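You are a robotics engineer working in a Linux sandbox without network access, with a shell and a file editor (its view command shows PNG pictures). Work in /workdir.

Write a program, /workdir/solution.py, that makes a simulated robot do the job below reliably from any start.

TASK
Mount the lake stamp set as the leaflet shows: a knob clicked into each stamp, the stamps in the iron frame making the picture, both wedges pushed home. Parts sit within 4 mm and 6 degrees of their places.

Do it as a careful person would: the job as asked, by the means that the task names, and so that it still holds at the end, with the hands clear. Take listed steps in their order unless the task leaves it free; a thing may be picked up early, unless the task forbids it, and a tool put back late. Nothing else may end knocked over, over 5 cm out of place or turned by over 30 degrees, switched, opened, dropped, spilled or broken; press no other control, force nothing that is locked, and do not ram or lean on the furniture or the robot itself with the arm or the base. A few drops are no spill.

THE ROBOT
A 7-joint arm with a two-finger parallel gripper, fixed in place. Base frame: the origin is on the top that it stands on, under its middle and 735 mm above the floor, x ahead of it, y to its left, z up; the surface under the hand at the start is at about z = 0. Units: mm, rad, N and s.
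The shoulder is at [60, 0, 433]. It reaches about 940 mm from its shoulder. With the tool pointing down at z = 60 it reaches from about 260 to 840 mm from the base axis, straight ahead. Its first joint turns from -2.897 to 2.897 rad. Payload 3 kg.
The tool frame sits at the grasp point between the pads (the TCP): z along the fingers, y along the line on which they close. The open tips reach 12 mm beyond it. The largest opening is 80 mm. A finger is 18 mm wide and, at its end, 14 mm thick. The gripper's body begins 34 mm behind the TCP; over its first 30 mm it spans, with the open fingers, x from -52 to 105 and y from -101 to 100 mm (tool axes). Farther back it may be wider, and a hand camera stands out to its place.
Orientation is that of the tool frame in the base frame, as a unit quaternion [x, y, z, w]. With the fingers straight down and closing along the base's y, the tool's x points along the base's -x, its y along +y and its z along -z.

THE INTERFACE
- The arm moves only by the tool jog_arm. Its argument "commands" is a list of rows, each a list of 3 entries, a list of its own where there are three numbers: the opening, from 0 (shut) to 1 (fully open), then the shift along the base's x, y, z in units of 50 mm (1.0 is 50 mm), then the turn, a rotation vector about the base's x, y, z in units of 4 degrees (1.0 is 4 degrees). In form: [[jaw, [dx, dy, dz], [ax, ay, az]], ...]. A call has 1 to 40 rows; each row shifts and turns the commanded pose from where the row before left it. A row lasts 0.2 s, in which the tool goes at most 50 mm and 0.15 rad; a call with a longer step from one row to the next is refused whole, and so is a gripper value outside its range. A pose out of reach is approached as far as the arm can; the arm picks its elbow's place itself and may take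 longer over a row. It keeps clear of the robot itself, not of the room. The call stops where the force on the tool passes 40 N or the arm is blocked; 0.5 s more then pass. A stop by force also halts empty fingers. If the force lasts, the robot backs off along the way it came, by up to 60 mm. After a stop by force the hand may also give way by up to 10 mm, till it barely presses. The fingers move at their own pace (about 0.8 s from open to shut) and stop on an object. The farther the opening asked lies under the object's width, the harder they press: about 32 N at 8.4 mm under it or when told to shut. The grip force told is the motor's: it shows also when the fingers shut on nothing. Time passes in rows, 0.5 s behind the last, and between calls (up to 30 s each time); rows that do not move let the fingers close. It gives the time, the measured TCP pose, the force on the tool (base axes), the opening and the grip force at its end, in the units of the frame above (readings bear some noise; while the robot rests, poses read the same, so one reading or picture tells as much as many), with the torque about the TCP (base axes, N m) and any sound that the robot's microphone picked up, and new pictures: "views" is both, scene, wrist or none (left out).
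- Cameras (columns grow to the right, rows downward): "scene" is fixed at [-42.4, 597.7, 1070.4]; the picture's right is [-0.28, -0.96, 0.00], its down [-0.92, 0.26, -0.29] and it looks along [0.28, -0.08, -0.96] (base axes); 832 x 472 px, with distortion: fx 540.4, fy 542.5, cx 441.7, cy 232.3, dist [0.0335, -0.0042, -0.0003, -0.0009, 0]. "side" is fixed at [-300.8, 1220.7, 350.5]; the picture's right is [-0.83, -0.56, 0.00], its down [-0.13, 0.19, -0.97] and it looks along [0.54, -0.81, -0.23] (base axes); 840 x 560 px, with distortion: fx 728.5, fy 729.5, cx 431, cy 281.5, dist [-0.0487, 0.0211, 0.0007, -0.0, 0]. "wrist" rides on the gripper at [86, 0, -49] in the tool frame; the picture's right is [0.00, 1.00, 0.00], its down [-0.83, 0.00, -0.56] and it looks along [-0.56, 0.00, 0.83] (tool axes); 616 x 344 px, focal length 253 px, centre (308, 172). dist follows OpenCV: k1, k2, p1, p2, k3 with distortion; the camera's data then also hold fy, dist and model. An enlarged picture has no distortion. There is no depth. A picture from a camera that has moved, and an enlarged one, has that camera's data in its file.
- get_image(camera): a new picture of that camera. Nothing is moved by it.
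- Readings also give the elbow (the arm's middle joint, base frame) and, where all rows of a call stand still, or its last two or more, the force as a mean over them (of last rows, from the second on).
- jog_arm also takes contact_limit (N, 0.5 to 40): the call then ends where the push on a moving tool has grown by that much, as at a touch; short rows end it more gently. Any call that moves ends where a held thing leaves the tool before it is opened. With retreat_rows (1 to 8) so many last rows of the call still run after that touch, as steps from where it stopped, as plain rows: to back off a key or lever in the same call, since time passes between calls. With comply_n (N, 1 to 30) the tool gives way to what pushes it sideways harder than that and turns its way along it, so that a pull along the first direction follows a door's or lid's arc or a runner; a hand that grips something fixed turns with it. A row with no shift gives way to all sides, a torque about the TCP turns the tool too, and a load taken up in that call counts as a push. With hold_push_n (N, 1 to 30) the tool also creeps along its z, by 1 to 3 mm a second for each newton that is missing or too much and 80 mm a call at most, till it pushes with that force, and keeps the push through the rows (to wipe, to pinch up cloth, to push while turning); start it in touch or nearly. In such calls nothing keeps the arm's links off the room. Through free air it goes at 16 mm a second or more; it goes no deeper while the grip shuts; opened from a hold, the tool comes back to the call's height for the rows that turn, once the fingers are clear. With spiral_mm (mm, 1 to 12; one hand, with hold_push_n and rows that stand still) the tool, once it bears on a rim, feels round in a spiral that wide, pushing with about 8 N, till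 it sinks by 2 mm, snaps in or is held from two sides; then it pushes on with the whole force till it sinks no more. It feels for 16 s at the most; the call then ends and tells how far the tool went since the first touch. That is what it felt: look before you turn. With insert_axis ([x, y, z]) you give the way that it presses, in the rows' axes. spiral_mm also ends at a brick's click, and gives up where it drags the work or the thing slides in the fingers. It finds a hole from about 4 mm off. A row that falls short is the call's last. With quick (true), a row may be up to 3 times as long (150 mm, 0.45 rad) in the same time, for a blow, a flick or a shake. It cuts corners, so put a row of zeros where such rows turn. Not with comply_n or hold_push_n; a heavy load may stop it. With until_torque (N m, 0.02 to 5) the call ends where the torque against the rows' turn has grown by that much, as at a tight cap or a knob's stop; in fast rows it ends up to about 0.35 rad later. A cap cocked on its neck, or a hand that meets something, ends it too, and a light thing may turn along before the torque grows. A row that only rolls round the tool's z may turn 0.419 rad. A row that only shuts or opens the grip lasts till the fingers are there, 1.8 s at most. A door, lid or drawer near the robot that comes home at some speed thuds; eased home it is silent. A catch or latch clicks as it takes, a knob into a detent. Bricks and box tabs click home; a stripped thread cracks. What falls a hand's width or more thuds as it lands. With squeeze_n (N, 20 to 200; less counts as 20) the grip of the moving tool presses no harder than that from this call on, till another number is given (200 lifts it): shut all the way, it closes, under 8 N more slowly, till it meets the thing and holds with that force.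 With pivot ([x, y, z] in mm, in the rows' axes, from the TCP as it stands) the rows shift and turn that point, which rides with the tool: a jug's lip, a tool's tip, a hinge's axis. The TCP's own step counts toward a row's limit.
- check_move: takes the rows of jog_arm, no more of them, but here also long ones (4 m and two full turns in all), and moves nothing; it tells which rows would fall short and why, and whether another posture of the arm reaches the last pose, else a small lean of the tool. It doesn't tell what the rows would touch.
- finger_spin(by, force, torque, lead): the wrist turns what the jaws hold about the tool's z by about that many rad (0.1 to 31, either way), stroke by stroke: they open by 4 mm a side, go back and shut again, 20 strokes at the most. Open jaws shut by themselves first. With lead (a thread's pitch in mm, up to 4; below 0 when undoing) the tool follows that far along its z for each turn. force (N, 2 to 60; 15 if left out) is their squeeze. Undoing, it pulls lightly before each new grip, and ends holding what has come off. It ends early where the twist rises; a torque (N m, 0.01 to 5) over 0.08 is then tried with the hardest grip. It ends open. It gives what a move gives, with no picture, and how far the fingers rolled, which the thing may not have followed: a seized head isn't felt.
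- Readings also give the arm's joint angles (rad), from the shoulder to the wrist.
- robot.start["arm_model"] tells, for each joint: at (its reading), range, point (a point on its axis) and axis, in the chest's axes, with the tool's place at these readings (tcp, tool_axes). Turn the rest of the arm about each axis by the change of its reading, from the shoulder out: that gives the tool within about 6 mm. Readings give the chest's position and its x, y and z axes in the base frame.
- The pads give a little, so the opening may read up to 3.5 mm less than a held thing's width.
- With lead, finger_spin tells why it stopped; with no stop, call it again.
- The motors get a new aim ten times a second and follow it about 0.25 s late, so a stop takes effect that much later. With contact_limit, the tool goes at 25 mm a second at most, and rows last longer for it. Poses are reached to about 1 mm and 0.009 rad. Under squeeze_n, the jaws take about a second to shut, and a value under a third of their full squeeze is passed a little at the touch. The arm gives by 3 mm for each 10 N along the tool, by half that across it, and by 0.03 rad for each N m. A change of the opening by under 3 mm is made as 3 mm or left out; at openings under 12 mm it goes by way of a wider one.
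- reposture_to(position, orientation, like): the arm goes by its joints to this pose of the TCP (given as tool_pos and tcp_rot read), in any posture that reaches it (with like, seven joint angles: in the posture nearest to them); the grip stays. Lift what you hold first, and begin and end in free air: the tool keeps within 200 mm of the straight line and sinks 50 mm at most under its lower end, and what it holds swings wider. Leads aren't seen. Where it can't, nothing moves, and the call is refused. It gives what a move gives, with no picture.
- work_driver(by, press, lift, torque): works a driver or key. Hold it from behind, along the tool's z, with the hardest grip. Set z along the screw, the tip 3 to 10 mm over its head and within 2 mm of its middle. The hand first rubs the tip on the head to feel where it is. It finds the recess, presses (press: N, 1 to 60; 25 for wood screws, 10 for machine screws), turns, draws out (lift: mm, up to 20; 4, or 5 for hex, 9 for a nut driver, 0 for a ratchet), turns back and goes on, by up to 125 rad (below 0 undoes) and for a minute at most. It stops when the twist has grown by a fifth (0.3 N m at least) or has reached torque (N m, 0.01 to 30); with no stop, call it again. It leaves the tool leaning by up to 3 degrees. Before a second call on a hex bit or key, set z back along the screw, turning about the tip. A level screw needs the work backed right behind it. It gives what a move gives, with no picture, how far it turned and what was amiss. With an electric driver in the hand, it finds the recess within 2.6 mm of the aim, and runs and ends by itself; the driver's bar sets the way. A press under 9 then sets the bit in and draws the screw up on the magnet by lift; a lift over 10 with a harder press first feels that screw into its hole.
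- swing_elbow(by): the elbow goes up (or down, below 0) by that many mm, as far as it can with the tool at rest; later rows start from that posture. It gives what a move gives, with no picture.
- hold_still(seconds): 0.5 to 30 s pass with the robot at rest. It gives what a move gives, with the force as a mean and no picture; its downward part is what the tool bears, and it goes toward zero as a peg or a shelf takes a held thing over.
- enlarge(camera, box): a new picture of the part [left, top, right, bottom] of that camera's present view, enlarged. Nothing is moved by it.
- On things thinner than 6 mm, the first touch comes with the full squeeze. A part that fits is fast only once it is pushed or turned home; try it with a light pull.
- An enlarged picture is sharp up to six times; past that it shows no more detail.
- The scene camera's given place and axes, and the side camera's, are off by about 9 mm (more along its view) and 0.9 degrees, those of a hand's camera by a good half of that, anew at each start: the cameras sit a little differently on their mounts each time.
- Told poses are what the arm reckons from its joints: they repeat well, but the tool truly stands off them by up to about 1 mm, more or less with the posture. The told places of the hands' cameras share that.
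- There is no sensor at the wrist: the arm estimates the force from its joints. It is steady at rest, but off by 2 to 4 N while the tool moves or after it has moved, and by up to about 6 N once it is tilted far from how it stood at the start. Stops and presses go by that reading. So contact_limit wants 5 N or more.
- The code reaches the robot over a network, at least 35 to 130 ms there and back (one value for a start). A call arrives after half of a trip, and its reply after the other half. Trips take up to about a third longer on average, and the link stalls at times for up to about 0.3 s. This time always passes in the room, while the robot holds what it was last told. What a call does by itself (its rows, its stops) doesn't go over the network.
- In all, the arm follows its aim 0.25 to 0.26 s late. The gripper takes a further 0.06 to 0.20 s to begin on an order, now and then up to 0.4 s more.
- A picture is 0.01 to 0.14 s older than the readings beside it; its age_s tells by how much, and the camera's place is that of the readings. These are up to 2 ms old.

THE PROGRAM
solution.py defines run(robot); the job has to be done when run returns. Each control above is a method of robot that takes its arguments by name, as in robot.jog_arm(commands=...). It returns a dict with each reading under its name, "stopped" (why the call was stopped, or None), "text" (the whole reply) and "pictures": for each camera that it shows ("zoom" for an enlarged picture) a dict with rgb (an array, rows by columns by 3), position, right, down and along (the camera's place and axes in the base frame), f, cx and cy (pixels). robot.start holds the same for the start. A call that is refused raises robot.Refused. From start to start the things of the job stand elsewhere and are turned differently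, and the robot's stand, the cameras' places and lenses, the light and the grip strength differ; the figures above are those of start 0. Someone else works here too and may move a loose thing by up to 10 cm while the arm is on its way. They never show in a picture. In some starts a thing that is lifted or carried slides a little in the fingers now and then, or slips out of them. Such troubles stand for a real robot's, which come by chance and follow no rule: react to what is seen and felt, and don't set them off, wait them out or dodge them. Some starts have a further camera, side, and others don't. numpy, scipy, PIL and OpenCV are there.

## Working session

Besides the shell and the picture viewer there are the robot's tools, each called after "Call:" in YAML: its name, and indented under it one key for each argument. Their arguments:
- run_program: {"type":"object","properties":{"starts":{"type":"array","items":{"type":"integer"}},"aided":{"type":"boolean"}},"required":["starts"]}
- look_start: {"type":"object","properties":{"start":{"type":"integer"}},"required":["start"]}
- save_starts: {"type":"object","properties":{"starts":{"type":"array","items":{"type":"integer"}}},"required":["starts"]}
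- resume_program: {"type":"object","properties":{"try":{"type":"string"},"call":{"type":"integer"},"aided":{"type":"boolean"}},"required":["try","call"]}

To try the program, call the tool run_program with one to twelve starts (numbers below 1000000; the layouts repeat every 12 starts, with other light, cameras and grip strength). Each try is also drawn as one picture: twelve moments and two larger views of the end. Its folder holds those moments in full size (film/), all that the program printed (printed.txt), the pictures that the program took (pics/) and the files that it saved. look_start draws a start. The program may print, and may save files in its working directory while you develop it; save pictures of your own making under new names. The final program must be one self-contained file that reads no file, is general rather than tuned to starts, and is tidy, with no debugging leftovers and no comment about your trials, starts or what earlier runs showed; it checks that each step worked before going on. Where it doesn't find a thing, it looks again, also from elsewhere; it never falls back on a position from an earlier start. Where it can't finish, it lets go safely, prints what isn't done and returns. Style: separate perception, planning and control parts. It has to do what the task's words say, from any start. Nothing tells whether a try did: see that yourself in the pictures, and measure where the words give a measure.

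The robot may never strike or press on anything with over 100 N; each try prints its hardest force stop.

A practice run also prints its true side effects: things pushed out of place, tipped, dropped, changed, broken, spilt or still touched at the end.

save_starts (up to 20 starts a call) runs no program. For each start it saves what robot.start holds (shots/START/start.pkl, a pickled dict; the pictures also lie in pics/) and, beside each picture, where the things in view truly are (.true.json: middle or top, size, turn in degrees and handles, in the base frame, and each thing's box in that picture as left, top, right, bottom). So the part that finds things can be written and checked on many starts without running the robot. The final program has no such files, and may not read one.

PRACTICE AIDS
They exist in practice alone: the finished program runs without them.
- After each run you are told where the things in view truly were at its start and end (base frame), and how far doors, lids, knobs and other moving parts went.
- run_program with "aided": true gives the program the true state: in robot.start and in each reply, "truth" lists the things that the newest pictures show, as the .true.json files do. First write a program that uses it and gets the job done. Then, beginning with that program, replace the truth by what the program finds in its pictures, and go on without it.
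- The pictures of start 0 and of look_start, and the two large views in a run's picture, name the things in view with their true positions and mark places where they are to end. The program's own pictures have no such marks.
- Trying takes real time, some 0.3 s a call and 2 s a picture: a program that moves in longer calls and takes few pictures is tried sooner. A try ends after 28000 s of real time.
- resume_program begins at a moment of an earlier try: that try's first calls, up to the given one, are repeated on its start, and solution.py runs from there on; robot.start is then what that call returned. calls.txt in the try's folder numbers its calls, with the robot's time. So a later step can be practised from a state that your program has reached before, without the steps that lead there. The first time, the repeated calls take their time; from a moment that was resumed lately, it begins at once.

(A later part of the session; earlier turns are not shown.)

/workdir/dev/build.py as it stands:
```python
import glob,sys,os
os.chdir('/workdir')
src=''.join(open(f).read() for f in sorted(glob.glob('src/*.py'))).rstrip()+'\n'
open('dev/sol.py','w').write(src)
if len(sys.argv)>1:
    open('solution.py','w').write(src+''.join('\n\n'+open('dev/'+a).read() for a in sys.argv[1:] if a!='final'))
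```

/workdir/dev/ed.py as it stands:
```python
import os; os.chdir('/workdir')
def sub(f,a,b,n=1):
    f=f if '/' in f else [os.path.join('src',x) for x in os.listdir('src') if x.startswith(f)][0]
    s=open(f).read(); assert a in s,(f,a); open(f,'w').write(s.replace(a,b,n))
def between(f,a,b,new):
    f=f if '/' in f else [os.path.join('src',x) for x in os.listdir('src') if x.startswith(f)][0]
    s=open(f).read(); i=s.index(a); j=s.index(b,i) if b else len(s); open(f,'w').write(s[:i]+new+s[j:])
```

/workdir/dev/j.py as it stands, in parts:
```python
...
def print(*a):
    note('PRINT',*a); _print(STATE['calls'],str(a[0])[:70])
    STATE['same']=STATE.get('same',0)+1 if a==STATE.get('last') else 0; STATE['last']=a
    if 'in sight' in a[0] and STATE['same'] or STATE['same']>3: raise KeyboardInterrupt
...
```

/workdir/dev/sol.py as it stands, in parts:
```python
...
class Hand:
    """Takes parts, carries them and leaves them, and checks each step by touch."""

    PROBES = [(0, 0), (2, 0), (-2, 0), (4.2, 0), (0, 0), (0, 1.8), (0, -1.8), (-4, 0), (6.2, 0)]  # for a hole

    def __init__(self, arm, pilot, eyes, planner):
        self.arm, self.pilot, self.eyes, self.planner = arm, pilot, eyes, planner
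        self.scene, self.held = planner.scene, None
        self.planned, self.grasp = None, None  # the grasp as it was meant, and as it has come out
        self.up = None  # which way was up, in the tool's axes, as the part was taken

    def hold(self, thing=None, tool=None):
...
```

```bash
cd /workdir && cat src/44_grasps*
```

```text
# ======================================================================================
# Planning: grasps and places
# ======================================================================================

APPROACH = np.array([0, 5, 12, 22, 36, 55])  # the hand comes in and leaves on a line this long
PICK_GAPS, RELEASE_GAP = (3.5, 5, 7, 10, 14), 5.0  # how much wider than a part the fingers open
PUSH_GAP = 6.0  # the room that shut fingers like to have round them
FINE_GRASP = 2.0  # a grasp that costs less is good enough to mount a part with
POOR_GRASP = 7.5  # rather than taken with a dearer grasp, a knob is pushed aside


@dataclass
class Grasp:
    """The tool's pose in a part's axes, the part's width there, and how poor a choice it is."""
    hold: np.ndarray
    width: float
    cost: float


@dataclass
class Reach:
    """A pose at which the hand takes or leaves a part, and the direction that it comes from."""
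    grasp: Grasp
    tool: np.ndarray
    back: np.ndarray
    opening: float
    cost: float

    @property
    def part(self):
        return self.tool @ inverse(self.grasp.hold)

    def short_by(self, distance=APPROACH[-1]):
        return moved(self.tool, self.back * distance)

    def for_part_at(self, pose):
        return replace(self, tool=pose @ self.grasp.hold)


@functools.cache
def pinch(lowest, yaw, pitch):
    """A tool pose over the origin, with the lowest corner of its pads at this height."""
    rise = FINGER_TIP * np.cos(np.radians(pitch)) + 9 * abs(np.sin(np.radians(pitch)))
    return turn(z=yaw) @ shift(z=lowest + rise) @ DOWN @ turn(y=pitch)


def box_grasps(thing, solid, axes, depths):
    """Grasps of one of a part's boxes, however it lies: across each of these axes that is about level."""
    grasps, into = [], inverse(thing.pose @ solid)[:3, :3]
    for across in [2 * (thing.pose @ solid)[:3, axis] for axis in axes]:
        closing = unit(across)
        if abs(closing[2]) > 0.6:
            continue
        up = unit((0, 0, 1) - closing * closing[2])
        top = shift(*origin(thing.pose @ solid) + up / np.abs(into @ up).max())
        top[:3, :3] = np.column_stack([np.cross(closing, up), closing, up])
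        end = max(1 / np.abs(into @ top[:3, 0]).max() - 5, 0)
        asides = np.unique(np.linspace(-end, end, 5 + 2 * int(end / 14)))
        for yaw, aside, depth, pitch in itertools.product((0, 180), asides, depths, (*range(-36, 49, 12), 56)):
            cost = 4 + abs(aside) / 14 + abs(pitch) / 40 + (depths[0] - depth) / 4
            hold = inverse(thing.pose) @ top @ shift(aside) @ pinch(-depth, yaw, pitch)
            grasps.append(Grasp(hold, length(across), cost))
    return grasps


def stamp_grasps(stamp):
    """Shallow upright grasps suit the frame, off the middle if knobs are in the way; deep leaning
    ones reach more places."""
    if stamp.knobbed:
        return [replace(grasp, hold=SEATED @ grasp.hold) for grasp in knob_grasps(stamp.knob)]
    grasps = box_grasps(stamp, stamp.design.boxes[0], (0, 1, 2), (18, 14, 10, 6, 4))
    for yaw in (0, 90, 180, 270) if tilt_of(stamp.pose) < 15 else ():
        side, width = stamp.design.size if yaw % 180 == 0 else stamp.design.size[::-1]
        for aside, cost in ((0, 0), (7, 1), (15, 1.6), (23, 1.9)):
            if aside < side / 2 - 8:
                grasps += [Grasp(pinch(-8, yaw, 0) @ shift(x), width, cost) for x in {aside, -aside}]
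    return grasps


def knob_grasps(knob):
    """Grasps of the head; leaning along a lying knob, the hand can stand it up afterwards. By the
    neck, askew or end to end, it can still be drawn out of a tight place."""
    if tilt_of(knob.pose) < 20:
        return [Grasp(pinch(KNOB_LENGTH - 16, yaw, 0), KNOB_WIDTH, 0) for yaw in range(0, 360, 15)]
    grasps, into, points = [], inverse(knob.pose), np.concatenate(knob.hulls)
    for yaw in range(0, 360, 10):
        askew = abs(wrapped(2 * yaw)) / 2
        stations = {KNOB_HEAD: 0, 29: 1.3, 37: 1.3, 20.5: 2.2, 11: 2.5} if askew <= 50 else {20.5: 0}
        pitches = (-30, -15, 0, 15, 30, 40, 45, 50) if askew <= 10 else (-40, -25, -12, 0, 12, 25, 40)
        for station, aside in itertools.product(stations, (0,) if askew <= 50 else (0, -3, 3)):
            axes = shift(*place(knob.pose, (0, 0, station))) @ turn(z=heading(knob.pose[:3, 2]) + yaw)
            along, across, _ = place(inverse(axes), points).T
            across = across[np.abs(along - aside) < 12]
            lowest = -7.8 + (KNOB_HEAD - station) * np.sin(np.radians(KNOB_SLOPE))
            cost = np.interp(askew, (0, 10, 20, 40, 60, 80, 90), (0, 0.8, 2.5, 4, 8, 4.5, 3.5))
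            for pitch, rise in itertools.product(pitches, (0, 1.3, 2.8)):
                centre = shift(aside + pitch / 22, (across.min() + across.max()) / 2)
                hold = into @ axes @ centre @ pinch(lowest + rise, 0, pitch)
                lean = 1.2 * (0.85 + hold[2, 2]) if askew <= 10 else abs(pitch) / 25
                shallow = rise / 2 * (1 if station > 25 else 2)
                grasps.append(Grasp(hold, np.ptp(across), cost + stations[station] + lean + shallow + abs(aside) / 3))
    return grasps


def wedge_grasps(wedge):
    """A standing wedge is best held by its faces, which sets it straight. Leaning along a lying
    one, the hand can stand it up afterwards; by the blade, it can still be drawn out of a tight place."""
    blade, handle = wedge.design.boxes
    grasps = [Grasp(shift(z=WEDGE_HEIGHT) @ pinch(-depth, yaw, pitch), width, cost + abs(pitch) / 15)
              for width, depth, yaws, cost in ((WEDGE_THICKNESS, 12, (0, 180), 0), (WEDGE_HANDLE, 20, (90, 270), 1.9))
              for yaw in yaws for pitch in (0, -12, 12) if tilt_of(wedge.pose) < 15]
    for grasp in box_grasps(wedge, handle, (0,), (7, 5.5)) if tilt_of(wedge.pose) > 60 else []:
        if -0.78 < grasp.hold[2, 2] < -0.55:
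            grasps.append(replace(grasp, cost=grasp.cost - 1.5 + 4 * grasp.hold[2, 2]))
    grasps += box_grasps(wedge, handle, (0, 1), (12, 7, 5.5)) + box_grasps(wedge, blade, (1, 2), (12, 7, 5.5))
    hands = np.array([grasp.hold @ np.concatenate([HAND, finger_boxes(grasp.width + 7)]) for grasp in grasps])
    return [grasp for grasp, room in zip(grasps, clearance(hands, wedge.design.boxes)) if room > 1]


def squared(knob, tool):
    """The pose of a knob once the pads, shutting on its sides, have turned it along themselves."""
    axis, closing = knob.pose[:3, 2], tool[:3, 1]
    twist = unit(np.cross(closing, axis)) * np.degrees(np.arcsin(closing @ axis))
    return shift(*origin(tool)) @ turn(*twist) @ shift(*-origin(tool)) @ knob.pose


GRASPS = {"stamp": stamp_grasps, "knob": knob_grasps, "wedge": wedge_grasps}


def pushes(thing, way, ground):
    """Poses of the shut fingers just behind a part, to push it in this direction. The highest
    of them pass over a rack or the frame's wall."""
    axes = shift(*thing.middle[:2], ground) @ turn(z=way)
    points = place(inverse(axes), np.concatenate(thing.hulls))
    points = np.concatenate([points, points * (1, 0.4, 1)] if thing.design is not KNOB else [points])
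    found = []
    for yaw, pitch, lowest in itertools.product(range(0, 360, 30), (-30, -15, 0, 15, 30), (2, 8, 13.2, 16.5)):
        tool = pinch(lowest, yaw, pitch)
        tips = corners(tool @ finger_boxes(0)[::len(FINGER)]).reshape(-1, 3)
        tips = tips[tips[:, 2] < points[:, 2].max() + 1]
        for aside in (0, -6, 6, -12, 12) if len(tips) else ():
            beside = np.maximum(tips[:, 1].min() + aside - points[:, 1], points[:, 1] - tips[:, 1].max() - aside)
            if (points[beside < -3, 2] > lowest + 2).any():
                start = axes @ shift(points[beside < 4, 0].min() - tips[:, 0].max() - 3, aside) @ tool
                cost = abs(wrapped(4 * yaw)) / 120 + abs(pitch) / 30 + abs(aside) / 8 + lowest / 6
                found.append(Grasp(inverse(thing.pose) @ start, -PUSH_GAP, cost))
    if not thing.knobbed:
        return found
    hands = np.array([thing.pose @ push.hold @ np.concatenate([HAND, finger_boxes(0)]) for push in found])
    return [push for push, room in zip(found, clearance(hands, thing.knob.boxes)) if room > 4]


def unrest(design, pose):
    """How poor an attitude is for a part that is let go in it. A stamp on its side is half righted."""
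    tilt = tilt_of(pose)
    if design is KNOB:
        return abs(tilt - 90 + KNOB_SLOPE) / 15
    if design.kind == "wedge":
        return np.degrees(np.arccos(min(1, abs(pose[2, 1])))) / 15
    return tilt / 12 if tilt < 42 else 8 + abs(tilt - 90) / 8 if abs(tilt - 90) < 16 else 16


def rests(thing, grasp):
    """The poses over the origin in which a hand with this grasp can leave a part on level
    ground, with their costs, best first."""
    pitch = np.degrees(np.arcsin((thing.pose @ grasp.hold)[2, 0]))
    tools = np.array([DOWN @ turn(y=pitch), *[pinch(0, 0, pitch) for pitch in range(-36, 61, 6)]])
    points = place(tools @ inverse(grasp.hold), np.concatenate(thing.design.hulls))
    tools[:, :3, 3] -= np.column_stack([points[..., :2].mean(1), points[..., 2].min(1) - 0.5])
    lowest = [corners(tools[:, None] @ body)[..., 2].min((1, 2))
              for body in (HAND, finger_boxes(grasp.width + RELEASE_GAP))]
    drops = np.maximum(np.maximum(3 - lowest[0], 1.2 - lowest[1]), 0)
    tools[:, 2, 3] += drops
    found = [(pose, drop / 1.5 + unrest(thing.design, pose)) for pose, drop in zip(tools @ inverse(grasp.hold), drops)]
    return sorted(found, key=lambda rest: rest[1])


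def next_grasp(thing):
    """The grasp that takes a lying part on best: to mount it, or to right it if it has toppled."""
    grasps = sorted(GRASPS[thing.design.kind](thing), key=lambda grasp: grasp.cost)
    if grasps[0].cost < FINE_GRASP:
        return grasps[0]
    return min(grasps, key=lambda grasp: grasp.cost + rests(thing, grasp)[0][1])


class Planner:
    """Chooses how to take a part and where to leave it. Goals are pairs of a pose and a cost."""

    def __init__(self, chain, scene):
        self.chain, self.scene = chain, scene
        self.failures = []  # poses of the tool that have not worked, and are shunned

    def reaches(self, thing, options, spares):
        """Those of the options (a grasp, the part's pose, a cost) that the hand can come to, best
        first: from above, or else along the fingers. The spares are gaps to open them by."""
        if not options:
            return []
        solids = np.concatenate([self.scene.obstacles(thing), self.scene.kit @ GROUND])
        tools = np.array([pose @ grasp.hold for grasp, pose, _ in options])
        fingers = np.array([finger_boxes(grasp.width + spares[0]) for grasp, _, _ in options])
        hands = tools[:, None] @ np.concatenate([fingers, np.tile(HAND, (len(tools), 1, 1, 1))], 1)
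        free = np.flatnonzero(clearance(hands, solids, 1.1) > 1)
        if not len(free):
            return []
        options, tools = [options[i] for i in free], tools[free]
        closing = tools[:, :3, 1]
        up = unit((0, 0, 1) - closing * closing[:, 2:])
        return self.approaches(thing, options, tools, up, spares) or \
            self.approaches(thing, options, tools, -tools[:, :3, 2], spares)

    def approaches(self, thing, options, tools, backs, spares):
        """The options with a free way in these directions, each with the opening of most room."""
        obstacles = self.scene.obstacles(thing)
        ways = np.tile(tools[:, None], (1, len(APPROACH), 1, 1))
        ways[..., :3, 3] += backs[:, None] * APPROACH[:, None]

        def room_for(bodies, obstacles=obstacles):
            swept = ways[:, :, None] @ np.array(bodies)[:, None]
            return clearance(swept.reshape(len(ways), -1, 4, 4), obstacles, 8.0)

        joints, strain = self.chain.solve(tools)
        strain = np.maximum(strain, self.chain.solve(ways[:, -1], joints)[1])
        openings = np.minimum(np.add.outer(spares, [grasp.width for grasp, _, _ in options]), FULL_OPENING)
        rooms = np.array([np.minimum(room_for([finger_boxes(opening) for opening in row]), spare / 2)
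                          for row, spare in zip(openings, spares)])
        room = np.minimum(rooms.max(0), room_for([HAND]) / 2)
        lifts = room_for([inverse(grasp.hold) @ thing.design.boxes for grasp, _, _ in options], ROBOT_STAND)
        able = np.isfinite(strain) & (room > 0.7) & (lifts > 2)
        able &= clearance(self.chain.wrist_boxes(joints), obstacles) > 5
        for failure in self.failures:
            strain = strain + 6 * np.exp(-separation(tools, failure) / 25)
        found = [Reach(options[i][0], tools[i], backs[i], openings[rooms[:, i].argmax(), i],
                       options[i][2] + 0.7 * strain[i] + 3 / room[i]) for i in np.flatnonzero(able)]
        return sorted(found, key=lambda reach: reach.cost)

    def picks(self, thing, dearest=np.inf):
        options = [(grasp, thing.pose, grasp.cost) for grasp in GRASPS[thing.design.kind](thing)]
        return self.reaches(thing, [option for option in options if option[2] < dearest], PICK_GAPS)

    def puts(self, thing, grasp, goals):
        return self.reaches(thing, [(grasp, pose, cost) for pose, cost in goals], (RELEASE_GAP,))

    def effort(self, thing):
        """How hard a part is to get at."""
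        picks = self.picks(thing, FINE_GRASP) or self.picks(thing)
        return picks[0].cost if picks else np.inf

    def direct_pick(self, thing, goals, tries=24):
        """The best pick from which the part can go straight to one of the goals, if any."""
        best, least = None, np.inf
        for pick in self.picks(thing, FINE_GRASP)[:tries]:
            puts = self.puts(thing, pick.grasp, goals) if pick.cost + 1.2 < least else []
            if puts and pick.cost + puts[0].cost < least:
                best, least = pick, pick.cost + puts[0].cost
        return best

    def free_corner(self, design):
        """How far to the right and to the front of its place a stamp is clear of its neighbours."""
        half, home = np.array(design.size) / 2, origin(design.home)[:2]
        right, front = 0.0, 0.0
        for other in self.scene.things:
            if other.design.kind == "stamp" and other.design is not design and self.scene.is_mounted(other):
                low, high = self.scene.outline(other)
                across, behind = origin(other.design.home)[:2] - home
                if behind == 0 and across < 0:
                    right = max(right, high[0] + 0.8 - (home[0] - half[0]))
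                elif behind > 0 and low[0] < home[0] + half[0] + 3 and high[0] > home[0] - half[0]:
                    front = max(front, home[1] + half[1] - (low[1] - 0.8))
        return np.array([right, -front, 0])

    def stamp_goals(self, design):
        """A stamp over its place; where the fingers find no room it is let go a little higher."""
        pose = self.scene.frame @ shift(*self.free_corner(design)) @ design.home
        return [(moved(pose, (0, 0, drop)), 0.25 * drop) for drop in np.arange(1, 14.1, 0.5)]

    def knob_goals(self, stamp):
        return [(stamp.knob.pose @ turn(z=yaw), 0.0) for yaw in range(0, 360, 15)]

    def wedge_goals(self, design):
        return [(self.scene.frame @ design.home @ turn(z=yaw), 0.0) for yaw in (0, 180)]

    def rack_goals(self, thing):
        """A knob in a rack's hole, or a wedge in its stand, where it can be taken from above."""
        kit = self.scene.kit
        if thing.design is not KNOB:
            return [(kit @ WEDGE_RESTS[thing.design.name] @ shift(z=rise) @ turn(z=yaw), rise / 2)
                    for rise in (0, 3, 6) for yaw in (0, 180)]
        holes = kit @ np.array([shift(*hole) for hole in RACK_HOLES])
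        rooms = clearance((holes @ slab(0, 0, 40, 40, 50, 9))[:, None], self.scene.obstacles(thing))
        stands = holes[rooms > 1] @ SEATED
        costs = [self.effort(Thing(KNOB, stand)) + length(origin(stand) - thing.middle) / 400 for stand in stands]
        return [(stand @ shift(z=rise) @ turn(z=yaw), cost - min(costs) + rise) for stand, cost in zip(stands, costs)
                if cost < np.inf for rise in (0, 2) for yaw in range(0, 360, 20)]

    def spare_goals(self, thing, grasp):
        """A part lying where it has room all round, in easy reach: on the mat or before it."""
        kit = self.scene.kit
        spots = place(kit, [(x, y, 0) for x in range(-290, 291, 29) for y in (-250, -220, *range(-120, 81, 25))])
        spots[:, 2] = [ground_height(kit, spot) for spot in spots]
        side = length(np.ptp(np.concatenate(thing.design.hulls), axis=0))
        areas = np.array([[shift(*spot) @ slab(0, 0, side, side, 30, 1)] for spot in spots])
        room = clearance(areas, np.concatenate([self.scene.obstacles(), [self.scene.frame @ FRAME_ROOM]]), 50)
        costs = 50 / np.maximum(room, 1) + np.abs(length(spots[:, :2]) - 520) / 120 + \
            length(spots - thing.middle) / 400 + 1.5 * (np.abs(spots[:, 2] - kit[2, 3] - MAT_TOP) > 1)
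        rest, _ = rests(thing, grasp)[0]
        poses = [(shift(*spots[i]) @ turn(z=yaw) @ rest, costs[i])
                 for i in np.argsort(costs)[:16] if room[i] > 5 for yaw in range(0, 360, 30)]
        onward, lift = next_grasp(Thing(thing.design, rest)), shift(z=1)
        picks = self.reaches(thing, [(onward, lift @ pose, cost) for pose, cost in poses], PICK_GAPS[-2:])
        return [(inverse(lift) @ pick.part, pick.cost) for pick in picks] + [(pose, cost + 10) for pose, cost in poses]

    def relay_pick(self, thing):
        """The best pick from which a part can be laid elsewhere, and righted if it has toppled."""
        picks = sorted(self.picks(thing), key=lambda pick: pick.cost + rests(thing, pick.grasp)[0][1])
        for pick in picks[:10]:
            if self.puts(thing, pick.grasp, self.spare_goals(thing, pick.grasp)):
                return pick
        return None

    def slides_out(self, thing):
        """The straight ways on which a part can be pushed, best first: the cost of the grasps at
        the end, the direction and the shifts along it. Loose knobs are pushed along."""
        grasps, found = [grasp for grasp in GRASPS[thing.design.kind](thing) if grasp.cost < 4.5], []
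        firm = [other.boxes for other in self.scene.things if other is not thing and other.design is not KNOB]
        solids = (np.concatenate([self.scene.fixtures(), *firm]), self.scene.kit @ GROUND)
        for way, span in itertools.product(heading(self.scene.kit[:3, 0]) + np.arange(0, 360, 15), (20, 45, 80)):
            path = np.array([shift(*place(turn(z=way), (part, 0, 0))) for part in range(0, span + 1, 5)])
            rooms = [clearance(path[:, None] @ thing.boxes, solid, 0.0) for solid in solids]
            if all(room.min() > room[0] - 1.5 for room in rooms):
                picks = self.reaches(thing, [(grasp, path[-1] @ thing.pose, grasp.cost) for grasp in grasps], (7,))
                found.append((min([14 - span / 25] + [pick.cost for pick in picks]) + span / 60, way, path))
        return sorted(found, key=lambda slide: slide[0])

    def slides_home(self, thing):
        """The same for a stamp that lies near its place: along each of the frame's axes, unless
        a part that does not belong there would be jammed."""
        if thing.design.kind != "stamp":
            return []
        offset, twist = self.scene.offset(thing)
        if length(offset) > 30 or abs(twist[2]) > 20 or length(twist[:2]) > 35:
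            return []
        slew = np.radians(abs(twist[2])) * np.array(thing.design.size[::-1]) / 2
        steps = np.diag((self.free_corner(thing.design) - offset)[:2] + slew * (-1, 1)) @ self.scene.frame[:3, :2].T
        jams = np.concatenate([NO_BOXES, *[other.boxes for other in self.scene.strays() if other.design.kind != "stamp"]])
        found = []
        for step in sorted(steps, key=length, reverse=True):
            path = np.array([shift(*part) for part in np.linspace(0, step + 3 * unit(step), 5)])
            if length(step) > 1.5 and clearance(path[1:, None] @ thing.boxes, jams).min() > 0:
                found.append((-length(step), heading(step), path))
        return found

    def stroke(self, thing, slides):
        """Where the shut fingers start and end to push a part on the best of these ways, if any."""
        best, least = None, np.inf
        for cost, way, path in slides:
            if cost > least - 1.5:
                break
            stages, options = [], pushes(thing, way, ground_height(self.scene.kit, thing.middle))
            for step in path[[0, *range(len(path) - 1, 1, -4)]]:
                reaches = self.reaches(thing, [(push, step @ thing.pose, push.cost) for push in options], (PUSH_GAP,))
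                stages.append({id(reach.grasp): reach for reach in reaches})
                options = [reach.grasp for reach in reaches]
            for push in options:
                worst = cost + max(stage[id(push)].cost for stage in stages)
                if worst < least:
                    best, least = (stages[0][id(push)], stages[1][id(push)]), worst
        return best
```

```bash
cd /workdir/dev && cat > _e.py <<'EOF'
from ed import *
sub('66','PROBES = [(0, 0), (2, 0), (-2, 0), (4.2, 0), (0, 0), (0, 1.8), (0, -1.8), (-4, 0), (6.2, 0)]  # for a hole','PROBES = [(0, 0), (2, 0), (-2, 0), (4.2, 0), (-4, 0), (0, 0), (0, 1.8), (0, -1.8), (6.2, 0)]  # for a hole')
EOF
python3 _e.py && cd .. && python3 dev/build.py hook.py j.py && python3 -c "
import sys; sys.path.insert(0,'/workdir'); import solution; print('ok')" && cat src/12_picture* src/20_view* src/21_frame*
```

```text
ok


# The lake picture that the stamps make, as a JPEG with one pixel to the mm.
PICTURE = """
/9j/4AAQSkZJRgABAQAAAQABAAD/2wBDAAwICQsJCAwLCgsODQwOEh4UEhEREiUbHBYeLCcuLisnKyoxN0Y7MTRCNCorPVM+
QkhKTk9OLztWXFVMW0ZNTkv/2wBDAQ0ODhIQEiQUFCRLMisyS0tLS0tLS0tLS0tLS0tLS0tLS0tLS0tLS0tLS0tLS0tLS0tL
S0tLS0tLS0tLS0tLS0v/wAARCABvAJ0DASIAAhEBAxEB/8QAGwAAAwEBAQEBAAAAAAAAAAAAAwQFAgYBAAf/xABBEAACAQMC
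AgYHBAgFBQEAAAABAgMABBESIQUxEyJBUWFxBjKBkaGxwRQjUtEzQmJywtLh8BUkQ5KiNGOCg+KT/8QAGQEAAwEBAQAAAAAA
AAAAAAAAAAECAwQF/8QAHxEAAgICAwEBAQAAAAAAAAAAAAECERIhAzFBURNh/9oADAMBAAIRAxEAPwBa66YXLAOSrDUD+E0l
bkN0aA6SSQd+2qd4hV5Uk9XTlHO2PCpqxn148FH6wwNx/f1rijtG7Kd1ciNEVwyhW1Bu+kpp2eaPWNLa91PLONq1LK9zBq2O
+ChG4PZ76T4hNDaqr3D9YAaQNyfOiKJY5LOF6Z2JDE4KnwGBQRdERrLyUYB8hz+dZhuIeIRAxkPjAbPOlp9UcXRhQMPoI8T/
AGKKvTNU6RUsZ/tYjDsdAfCqOZGN80zxW9NqrJCvSK6kB8Y057j24qfaw/ZrqDpFPRl+sMZBAG/0pzi8ct5iRUOkDWqdu4wD
8B76yklmvhNiHDHAgkGC7ucAeHb9PdVm1f7O0eol5ZWJVFG+AMA1IsY3aBYoiWuHJAXsj5DJ+NdJa8PWzR7ieTXKV68jHYDu
HcKfJduiV0fRwkXKF31OdTkDkOQqpANq5vhvHeHXd/0bTnpZGwilcL4DPf8AnXTrgCq4eKSllImbVUbI2NP9HtyqfqGDVjmo
FdxlSFDHWClHLozMqsCy+sAeVDlZY0Z3IVVGSTyAosWILFeUhZcf4df3RtoJiZewMpGryqgwpWS4tGDWD5VustTM7OQ4jdFe
qxDgZLDPLalT0UMEeknGnB27xyz8a1xlyOkyoGpcHx7M/GtHhubc9G3U0jUpPI45/KuJUkj0MQLj7PfxzMNKf6ig+r2Ck+Pc
In4hqkjOTExVQe1efOilgX1MBIW6uTz3H02p6zlA4aWUEN+9zIx8dvjTlapolbJnBLNeGwM7t9+T6vYRjl8KMsZub6HHWDAs
T4DYUMs8geVm1MFOg47BsR8aHwaaKK5d5mbDDTgbZPPFVT2xPR0DRxPL0jIrmNMYY9VM5yT31q2tTNGgMkkhZgXbIVc/M4+l
S+KcQJcQ22kdYYA8Rgj5U5we7aK3aVlZwsqxRoBzOcn5/CiELWxSe9FvhlvFDblY1UfePy/eP9KVuIm4tOyAf5OPK5J2d+04
7QPnS9mLm7t1ghYx5GqaQZwuo6io8Tn2VWS0EaKhdtKjAVTpAHs+tbxgl0ZuRxdn6F3UHFo3muIhbo4YMD1mAPLHfXfgUozx
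27BIowZCM6V227yewUrHcXV0ZZkdY0iBVdALajjfc8x7KLSG7ZW07VUDnArnZr2e0cLI8Uilc7gqfhn5VYtbmO4TMTg45jtH
mOympX0KhPiVneNei9s3RXiXHRn/AFR2gn5UxeQNxDhkkLAwtNHjB3KnxpwGvDQM4fgfolxC241Hd3skSxwHKiNsljXZkUK/
lWOFl14lYdRRuSRy2oC3sspKx2+HHMSOBj3ZpaQPY1prDLWYftRYdL0OjtK5zRXxtTsnFH5/xyRlgTGC2oLuOYolpeyzP1ot
IVNEoxgDu/vuofGpI1ksQ3WXpcnT4V5eSdFNeSLqGtVR15EE7A1yRVqmW5sS4YpuGdYhycbk7gZ/KqMkf2dpopP0bJqQjmTy
OPHlSiRaeJPBEWiWZQ6kfqkbdlNdOzW9v02HuIZORGC45EeefkK0atktsURZoJQgUBXXSw7cEe7O1I26tM0xjAwkhbblV65j
W4khjt5wEuv1+0BTnA8d6n8Dt1ZpYVbf7SVPigG/vwKtdCyY/wAM4NJcxrO+Y1frqQ41HI27DtjNGsLATXcmiQ6I2ZXlJ6qD
9kfi8eyqlzO4VLa1IWQqCznlEvf591EtZba0iEVuDIF7F3ye8nlSTFYWBrOysglsSUTYKB1if77a8aWQQmSeREVsaBFud/E7
E+ygqiPdPc3ekDGFVfVA8e+sSs880cyt0aAbFxgKD279p+VW5WtDjTM2uJgxVSFZwMF8s2M+se7w+NOzvoCrgFDsV05zS8c8
SRgWzK+gBcljg+3toVzetGjOZI1UdpQ7D31kyskhTiE0zOY1CCLSHZmzrQjl8vnTFnxCV4YxlFePZXRcHHj4GkXmmdiyga23
LRrpBHZnJ32oCW8oOp5OjUD1VxsPgPhTsWaL0nHr+LV9zbyDO2kkEDxBNGj49LdSKkYihUg51+v7BnauehI6BAzsryLtk5+f
bVOY6lJjw4GQdJ3HlQ+RkZBpbtEfQjjUNJkl31sM4zq7fKiRcWiiRgZy7ZP6Tn8OypsdpCBqhyCDnAYj2GtRqsoOHkRgesur
cGobsP0KI4pJMuY3TT+zWGnkbctS8aMmcyFx2ZAogpWZ2yJxOxWa/svsrKpZXYEnIJAFJ8VlD8TjUgqSgLpjcsM4BFUb6Mjj
nD9AERbXkjt2ryay6eee8gyZbdgseT6+n1h7c49lamqdEfiEk8cMd1NGscaOVU6tJ32xiqlvxWz4tZFApRywG45MT2Gl+K2T
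8dsHNqwVYnLoD+tkAkeHOhejfCWt+FXVzK4JnjOlQfVxnfzzRod6LdxYrApmtUy67tGTtIB9e41F4RdJHd8UvgvVXdF8zsPl
XT27dJBG/PUoPwrkLGMf47cQ5CwLKWK52JB6vxNC6ZJ0/D2/y2Shkmm68q9gJ7MnsFNKsmQWKgfhUfWvI2lZFCIFGPWY/QVr
om/XlY7chgCsrIYO4SNxmU9Ud7YFLfcgh4YQ+dtSAfM0eVYowGZQTyBxk0u7zyZCoIh+Jjk+4bfGmgJVxx+BLxrZ5UhIOnVu
2D7sU8iSNnSzKp5sxyzezkK5a89F7p+IuInVombUZG2xn6+VdVHFKEVTLpCgABR9TVOvCmkugrEKCWIAHMml3BuMbYiO+/Nv
6UfokBBbrsORbevWNTZNgJAHBjJKnGQRVKOQyKCQVPapFTpgzAFPWU586caLWVkjbS4Gx7CO40mJnk2mJ2l2QBcu3eB30la8
V4fxG5McEhEwGxxgkeHfTd3D9ts5baQ9G0ilc+Ph31A4H6MXNlxFLi4kTRGSQFOSxpqqKSVbOmRWAIZtXccYrQFe5yNt6+qS
CXxkuL3h0iY1rIyrnlkj+lP2iC3to4iclRue89p99TPSNtMtiQN1mBziiCeTVRKbSRslaC8MCw3l9bDAUOJV8mG/xFLWDi2i
4paFt4Wd1H7JGa+SQrxpTj9LBjOO0GlrpC/HHiJZRcQaSV/vwqlOwovWa6LGDIxiJfZtXO+jUIkNzcuAzM+AcbjtPzqrdl4O
HzFZZOpEQN/Cpno/qWwz0hXLnbAxSzTi2GLOmVwkCs3LA5DNYe4jx1TrPcu9BWdkiX7xTsOa/wBawbxu1VPk1TaJwYQmVmBO
EX8PMmvCK+WdWHWRl9mflXqyRv6jg4578qommjJWvNNaYjtI99SrPijXXEpIECmEA4PbtTpsKbH2GKwd6KwrGKKEAiYs0it+
q2B5Ypyz+7HQNzT1fFeygBAGJAwTz8aaKh9JBwy8j3UMGMMiuullBHjQxFJEPu31r+Fvz/OvYpldmTOGQ4Io23fUdACRlkXK
+0HmDXuKzOhX7yPc/rDPrD868hCLGDGxKncZOaYHJekEnRSWo29fUfZT/wBmOrNJixv7ly0jWj5GOsyk09FZ8TiUA3NswxjG
oDHwrSXDJpUbZJCV0wt+L2hztpIbwzX1+ZF4zFLHG7JEAHKqSB30he8XmtbxopmEhjOG0tzPnirlm9/PCs8TRNHMAQGlXKjy
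23pLjkvBsH6QzqtkIlI1yEbDnilOFswtB907gMd13qolxcwNmaISY57py9h3r4cQt2m0xwaWcbDZQfftSwko40CYLdkDFSPB
hg0PbmBimLjiFnH1ZX0yaclV62PDI2oBuLXoll6YYbkOZHsqMJfClINbsc1RiJ070natbMerPGTjJy2MVFn9IYEvmUQNJCrY
LGQ7+IHKmoOyXvoa9IuKAA2kJ6x/SEdnhW+B2DW1u80v6SRdl7hTJteGyFZOjhyd8550VRaqeo6L4B8VpeqRHlErgd7DcKIp
yEuF2VgcFhVNVvYr1GjHSxZ9vLupePgvDvWGk78zL/WqvDl6O5QNdROhzpyygjbvFDVu0Hp5JFfTgMjQBeeNRO/nigSm9QqH
liOkbqNs+3NWZY48F454UbtOsYPnSNxJFCFE12qu3ZqB+lbwjxvtEuUyabi7GSoiUY2UScqZF3eIi9JACT26gPnUbinpN9hv
TBCvTKmNTEjfywKtW/Ere5tY5UmA1gHdeXhTfFxvSG5S7aMzXrmVFiAddOXKgHB7udD+35A1282r9mMkYpn7XAo60kb+WkfW
sm+g/EB/5L+dL8I/Qy/gm0cietLpH7zfyVk3BTYlXHjIR/AKpIJFx0doEP72f4qIyFhmREB8U/8AqtUyWcre8Hjv7oTiB1z6
4VmIb/jtXQ2kZjiSMWpjRAFA1SbD/ZXsgtwOs4U/sw5+ZoRMAI0yAnxtx+dOkFj2jSOWkd5aT+WsPbmRtrg8uwvSvSRfhjP/
AKB+dYe4hXmkXLthP0agA0vC43UhgHHiH/Klf8LtEb/p9+9XcfSvReQE40xDyhP89EV0cZVh7IsfxUMAbcMtCS3RtqPMlpD9
Kmy+jds1z0qyusfMx9G5z7cVZUrjPWPkn/1RhL1cIjZ7yB+dS0hqTRGl4fD1B0soCeqFiYfw0OSzLH15/V05EfZ/tq07znkY
x5xZ+tAkimcbtB/+P9aeKDJkyLh0A0iRrhlU50kNgn3UzZ8KtenAKzvqJPW1DHuFaa3P6yRE+EI/OmLKKBZkMltq8kQUUkK2
MpwiHSQI2we+Vh9KxLwWFyNUeQP+835U2VssbWTD2JWOitiCVtW9qJ+dFILZEvvReC6nEvWj5BgCTn/jVe3hSCBYo4ECIAAM
SZx7Fr1oUHqWy798SfzUMxSgYWBB5Io+tFA2/Tc2t/8ASYfudKPpSrRyHsuPfJ+VGEdwN9JXyC186yHGp3B/dWgD/9k=
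"""

# ======================================================================================
# Perception: pictures
# ======================================================================================

class View:
    """A picture with its camera's pose (x right, y down, z along), as told unless one is given.

    Its screens are boxes round the things that may hide what lies behind them.
    """

    def __init__(self, picture, pose=None, screens=NO_BOXES):
        self.rgb, self.screens = np.asarray(picture["rgb"], np.float32), screens
        if pose is None:
            axes = np.column_stack([picture[name] for name in ("right", "down", "along")])
            pose = shift(*picture["position"])
            pose[:3, :3] = Rotation.from_matrix(axes).as_matrix()
        self.pose = pose
        self.focus = np.array([picture["f"], picture.get("fy", picture["f"])])
        self.centre = np.array([picture["cx"], picture["cy"]]) - 0.5
        self.radial = picture.get("dist", (0, 0))[:2]
        self.size = np.array(self.rgb.shape[1::-1])

    def project(self, points, pose=None):
        pose = self.pose if pose is None else pose
        local = (points - origin(pose)) @ pose[:3, :3]
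        flat = local[..., :2] / np.maximum(local[..., 2:], 1.0)
        if any(self.radial):
            square = np.minimum((flat ** 2).sum(-1, keepdims=True), 2.0)
            flat = flat * (1 + square * (self.radial[0] + square * self.radial[1]))
        return self.centre + self.focus * flat

    def scale(self, points):
        """Pixels to the mm at these points."""
        return self.focus[0] / np.maximum((points - origin(self.pose)) @ self.pose[:3, 2], 1.0)

    def shows(self, pixels, border=1):
        return ((pixels >= border) & (pixels <= self.size - 1 - border)).all(-1)

    def sees(self, points, screens=NO_BOXES):
        """Which points are in the picture, with no screen before them."""
        screens = np.concatenate([self.screens, screens])
        return self.shows(self.project(points)) & ~hidden(origin(self.pose), points, screens)

    def facing(self, pose):
        """The cosine of the angle between a pose's z axis and its way to the camera."""
        return unit(origin(self.pose) - origin(pose)) @ pose[:3, 2]

    def rays(self, pixels):
        return ((pixels - self.centre) / self.focus) @ self.pose[:3, :2].T + self.pose[:3, 2]

    def on_plane(self, pixels, point, normal=(0, 0, 1)):
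        """Where the rays of these pixels meet a plane."""
        rays = self.rays(pixels)
        reach = (point - origin(self.pose)) @ normal / (rays @ normal + 1e-9)
        return origin(self.pose) + rays * np.clip(reach, 0, 3000)[..., None]

    def plan(self, middle, half, step):
        """The picture as from straight above, round a point and at its height.

        Gives the colours, which of them the picture holds, and the points that they belong to.
        """
        ticks = np.arange(-half, half + step / 2, step)
        points = middle + np.stack([*np.meshgrid(ticks, ticks), np.zeros((len(ticks),) * 2)], -1)
        pixels = self.project(points)
        sharp = blurred(self.rgb, 0.4 * step * min(self.scale(middle), self.focus[0] / 150))
        return sample(sharp, pixels), self.sees(points), points


def hidden(eye, points, screens):
    """Which points have one of these boxes between them and the eye."""
    covered = np.zeros(points.shape[:-1], bool)
    for into in inverse(screens):
        start = place(into, eye)
        rays = place(into, points) - start + 1e-9
        first, second = (-1 - start) / rays, (1 - start) / rays
        enter, leave = np.minimum(first, second).max(-1), np.maximum(first, second).min(-1)
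        covered |= (enter < leave) & (enter < 1) & (leave > 0)
    return covered


def blurred(image, sigma):
    return cv2.GaussianBlur(image, (0, 0), sigma) if sigma > 0.3 else image


def sample(image, pixels):
    """The image's values at a grid of pixel positions."""
    return cv2.remap(image, pixels.astype(np.float32), None, cv2.INTER_LINEAR,
                     borderMode=cv2.BORDER_REPLICATE)


def tones(rgb):
    """Log brightness, log red to green and log green to blue; light shifts the first alone."""
    red, green, blue = np.moveaxis(np.log(rgb + 6), -1, 0)
    return np.stack([np.log(rgb.mean(-1) + 6), red - green, green - blue], -1)


def ramp(values, low, high):
    return np.clip((values - low) / (high - low), 0, 1).astype(np.float32)


def redness(rgb):
    tone = tones(rgb)
    return ramp(tone[..., 1] - 0.5 * np.abs(tone[..., 2]), 0.08, 0.24)


def yellowness(rgb):
    tone = tones(rgb)
    return ramp(tone[..., 2] - 1.3 * np.abs(tone[..., 1] - 0.1), 0.35, 0.75)


def greyness(rgb):
    tone = tones(rgb)
    return ramp(tone[..., 1] + tone[..., 2], 0.3, 0.12) * ramp(rgb.mean(-1), 190, 140)


def peaks(image, apart, count):
    """Rows and columns of the highest local maxima above zero."""
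    rows, columns = np.nonzero((image >= cv2.dilate(image, np.ones((apart, apart)))) & (image > 0))
    best = np.argsort(-image[rows, columns])[:count]
    return rows[best], columns[best]


def best_step(misses, spread, start=np.zeros(6), loss="linear"):
    """The six numbers of a small move that makes the misses least; spread is its likely size."""
    def residuals(step):
        return np.concatenate([misses(step), step / spread])

    def slopes(step):
        here = residuals(step)
        return np.column_stack([(residuals(step + 0.1 * axis) - here) / 0.1 for axis in np.eye(6)])

    return least_squares(residuals, start, slopes, loss=loss, max_nfev=10, xtol=1e-3).x


def nudged(pose, axes, step):
    """The pose after a small move that is given in these axes."""
    return axes @ nudge(step) @ inverse(axes) @ pose

# ======================================================================================
# Perception: the iron frame, the leaflet and the hand camera's mount
# ======================================================================================

PAD_TIP, PAD_SEAM = 9.3, 49.3


def spot_kit(view, middle=(300, 200), half=800, step=4.0):
    """The kit's rough pose, from the grey frame between the yellow wedges, and a score for it."""
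    rgb, seen, points = view.plan(np.array([*middle, FRAME_TOP]), half, step)
    grey, yellow = greyness(rgb) * seen, yellowness(rgb) * seen
    ticks = np.arange(-320, 321, step)
    grid = np.stack(np.meshgrid(ticks, ticks), -1)

    def patch(local, x, y, width, depth):
        inside = (np.abs(local - (x, y)) <= (width / 2, depth / 2)).all(-1)
        return inside.astype(np.float32)

    def contrast(local, x, y, width, depth, rim):
        core = patch(local, x, y, width, depth)
        ring = patch(local, x, y, width + 2 * rim, depth + 2 * rim) - core
        return core / core.sum() - ring / ring.sum()

    best = (-1.0, None)
    for angle in range(0, 360, 3):
        local = grid @ turn(z=angle)[:2, :2]
        wedges = sum(contrast(local, *origin(WEDGE_RESTS[name])[:2], design.size[0], 30, 25)
                     for name, design in WEDGES.items())
        score = cv2.filter2D(grey, -1, contrast(local, 0, 0, *FRAME_OUTER, 20), borderType=0)
        score += 0.7 * cv2.filter2D(yellow, -1, wedges, borderType=0)
        peak = np.unravel_index(score.argmax(), score.shape)
        if score[peak] > best[0]:
            best = (float(score[peak]), shift(*points[peak][:2]) @ turn(z=angle))
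    return best[1], best[0]


def rim_points(width, depth, y=0.0, spacing=9.0):
    """Points along a rectangle on the frame's top, and their outward normals."""
    points, normals = [], []
    for normal in ((1, 0, 0), (-1, 0, 0), (0, 1, 0), (0, -1, 0)):
        normal = np.array(normal, float)
        along = np.cross((0, 0, 1), normal)
        out, half = np.abs([normal, along]) @ (width / 2, depth / 2, 0)
        for offset in np.linspace(2.5 - half, half - 2.5, max(3, int(2 * half / spacing))):
            points.append(normal * out + along * offset + (0, y, FRAME_TOP))
            normals.append(normal)
    return np.array(points), np.array(normals)


def frame_edges(view, kit):
    """Points on the frame's edges that stand out in this view, and the way to their warm side."""
    outer, outward = rim_points(*FRAME_OUTER)
    camera = place(inverse(kit), origin(view.pose))
    wall = (FRAME_OUTER[1] - FRAME_MOUTH[1]) / 2
    brass, off_brass = rim_points(BRASS_WIDTH, wall, (wall - FRAME_OUTER[1]) / 2, 5.0)
    away = ((camera - outer) * outward).sum(1) < 0
    points, normals = np.vstack([outer[away], brass]), np.vstack([outward[away], -off_brass])
    keep = (points[:, 1] > -71) | (np.abs(points[:, 0]) > 34)
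    return points[keep], normals[keep]


def pad_edges():
    """Points on the edges of the open fingers' dark pads, and the way to their light side."""
    tip = [((9, y, PAD_TIP), (0, 0, 1)) for y in np.linspace(43, 47, 6)]
    seam = [((9, PAD_SEAM, z), (0, 1, 0)) for z in np.linspace(-3, 7, 6)]
    edges = np.array(tip + seam, float)
    return np.swapaxes(np.concatenate([edges, edges * (1, -1, 1)]), 0, 1)


def edge_offsets(image, pixels, normals, reach):
    """How far along each normal the image rises fastest, and how fast."""
    steps = np.arange(-reach, reach + 0.1, 0.125)
    along = np.column_stack([-normals[:, 1], normals[:, 0]])
    line = pixels[:, None] + steps[:, None] * normals[:, None]
    profile = np.mean([sample(image, line + k * along[:, None]) for k in range(-3, 4)], axis=0)
    slope = cv2.GaussianBlur(np.gradient(profile, axis=1), (21, 1), 4.0) * 8
    peak = slope.argmax(1)
    inside = (peak > 0) & (peak < len(steps) - 1)
    return steps[peak], slope.max(1) * inside


def best_slide(image, pixels, normals, reach):
    """The shift in the picture that lays these edge points best on rising edges."""
    rise_y, rise_x = np.gradient(blurred(image, 2.0))
    ticks = np.arange(-reach, reach + 1, 1.5)
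    slides = np.stack(np.meshgrid(ticks, ticks), -1).reshape(-1, 2)
    spots = pixels + slides[:, None]
    rise = sample(rise_x, spots) * normals[:, 0] + sample(rise_y, spots) * normals[:, 1]
    return slides[np.clip(rise, -4, 4).sum(1).argmax()]


class Edges:
    """Where a view shows the edges through some points; these lie in the plane with axis facing."""

    def __init__(self, view, image, pose, points, normals, facing, reach, slide=0.0):
        spots, pixels = place(pose, points), view.project(place(pose, points))
        along = unit(view.project(place(pose, points + np.cross(facing, normals))) - pixels)
        across = np.column_stack([-along[:, 1], along[:, 0]])
        across *= np.sign(((view.project(place(pose, points + normals)) - pixels) * across).sum(1))[:, None]
        scale = view.scale(spots)
        if slide:
            pixels = pixels + best_slide(image, pixels, across, slide * scale.mean())
        offsets, rise = edge_offsets(image, pixels, across, max(2.0, reach * scale.mean()))
        shown = view.shows(pixels, 6)
        keep = shown & (rise > 1.0)
        self.view, self.points, self.sought = view, points[keep], shown.sum()
        self.pixels = (pixels + offsets[:, None] * across)[keep]
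        self.across = (across / scale[:, None])[keep]

    def misses(self, pose, camera=None):
        """How far, in mm, the points lie off their edges with the body in this pose."""
        pixels = self.view.project(place(pose, self.points), camera)
        return ((pixels - self.pixels) * self.across).sum(1)


def fit_frame(shots, steady, kit, depth):
    """The kit's pose and the camera's pose on the tool, from pictures of the frame and the pads.

    The shots are pairs of a picture and the tool's pose; steady shows the open fingers. Depth is
    a first guess at how far the camera is off along its view. Also gives the share of edge points
    that were found in their place.
    """
    def unpack(x):
        return kit @ shift(*x[:3]) @ turn(z=x[3]), CAMERA @ nudge(x[4:])

    def misses(x):
        now_kit, camera = unpack(x)
        return np.concatenate([0.3 * x / spread] + [3 * edges.misses(np.eye(4), camera) for edges in pads]
                              + [edges.misses(now_kit, tool @ camera) for edges, tool in rims])

    x, spread = np.eye(10)[6] * depth, np.array([30, 30, 0.5, 10, 3, 3, 8, 0.4, 0.4, 0.4])
    for stage, reach in enumerate((5.0, 4.0, 2.5, 2.5, 1.5, 1.0, 1.0)):
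        slide = (45, 16, 0)[min(stage, 2)]
        now_kit, camera = unpack(x)
        rims, pads = [], []
        for picture, tool in shots:
            view = View(picture, tool @ camera)
            image = view.rgb[..., 0] - view.rgb[..., 2] * (stage < 4)
            edges = Edges(view, image, now_kit, *frame_edges(view, now_kit), (0, 0, 1), reach, slide)
            rims.append((edges, tool))
        if stage >= 3:
            view = View(steady, camera)
            pads.append(Edges(view, view.rgb.mean(-1), np.eye(4), *pad_edges(), (1, 0, 0), reach))
        fit = least_squares(misses, x, loss="soft_l1" if stage < 5 else "cauchy", f_scale=reach / 2)
        x = fit.x
    found = (np.abs(fit.fun[len(x):]) < 0.8).sum()
    return *unpack(x), found / max(40, sum(edges.sought for edges in [*pads, *dict(rims)]))


def follow_frame(views, frame):
    """The frame's pose, should it have slid a little; None if its edges are unclear."""
    step = np.zeros(6)
    for reach, slide in ((3.0, 12), (2.0, 0), (1.0, 0)):
        now = frame @ nudge(step)
        rims = [Edges(view, view.rgb[..., 0] - view.rgb[..., 2] * (reach > 1), now, *frame_edges(view, now),
                      (0, 0, 1), reach, slide) for view in views]

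        def misses(x):
            return 2 * np.concatenate([edges.misses(frame @ nudge(x)) for edges in rims])

        step = best_step(misses, (10, 10, 0.01, 0.01, 0.01, 3), step, "cauchy")
    clear = (np.abs(misses(step)) < 1.4).sum() > 0.45 * sum(edges.sought for edges in rims)
    return frame @ shift(*step[:2]) @ turn(z=step[5]) if clear else None


def fit_leaflet(views, kit):
    """The leaflet's pose, from its white border against the table and its own shaded sides."""
    half, along = LEAFLET_WIDTH / 2, np.linspace(0, 1, 20)[:, None]
    rim = np.vstack([(-half + 8, 0, 0) + along * (2 * half - 16, 0, 0)] +
                    [(side * half, 0, 8) + along * (0, 0, 120) for side in (-1, 1)])
    inward = np.repeat([(0, 0, 3), (3, 0, 0), (-3, 0, 0)], len(along), axis=0)

    def contrasts(poses, view):
        tone = tones(view.rgb) * np.float32([1, 2, 2])
        spots = [view.project(place(poses, rim + k * inward)) for k in (1.6, 0.8, -0.8, -3)]
        deep, inner, outer, beyond = (sample(tone, pixels) for pixels in spots)
        step = np.minimum(length(inner - outer), length(inner - beyond)) - length(inner - deep)
        paper = ramp(inner[..., 1:].sum(-1), 0.7, 0.45) * ramp(inner[..., 0], 4.0, 4.4)
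        return (np.clip(step, 0, 0.4) * paper * view.shows(spots[2])).sum(1)

    pose = kit @ shift(*origin(LEAFLET_REST))
    ahead = [shift(y=y) @ turn(z=yaw) for y in range(-12, 61, 2) for yaw in np.arange(-4, 4.1, 0.5)]
    aside = [shift(x) for x in range(-150, 151, 2)]
    for moves in (ahead, aside, ahead):
        poses = pose @ np.array(moves)
        pose = poses[sum(contrasts(poses @ LEAFLET_LEAN, view) for view in views).argmax()]
    return pose @ LEAFLET_LEAN
```

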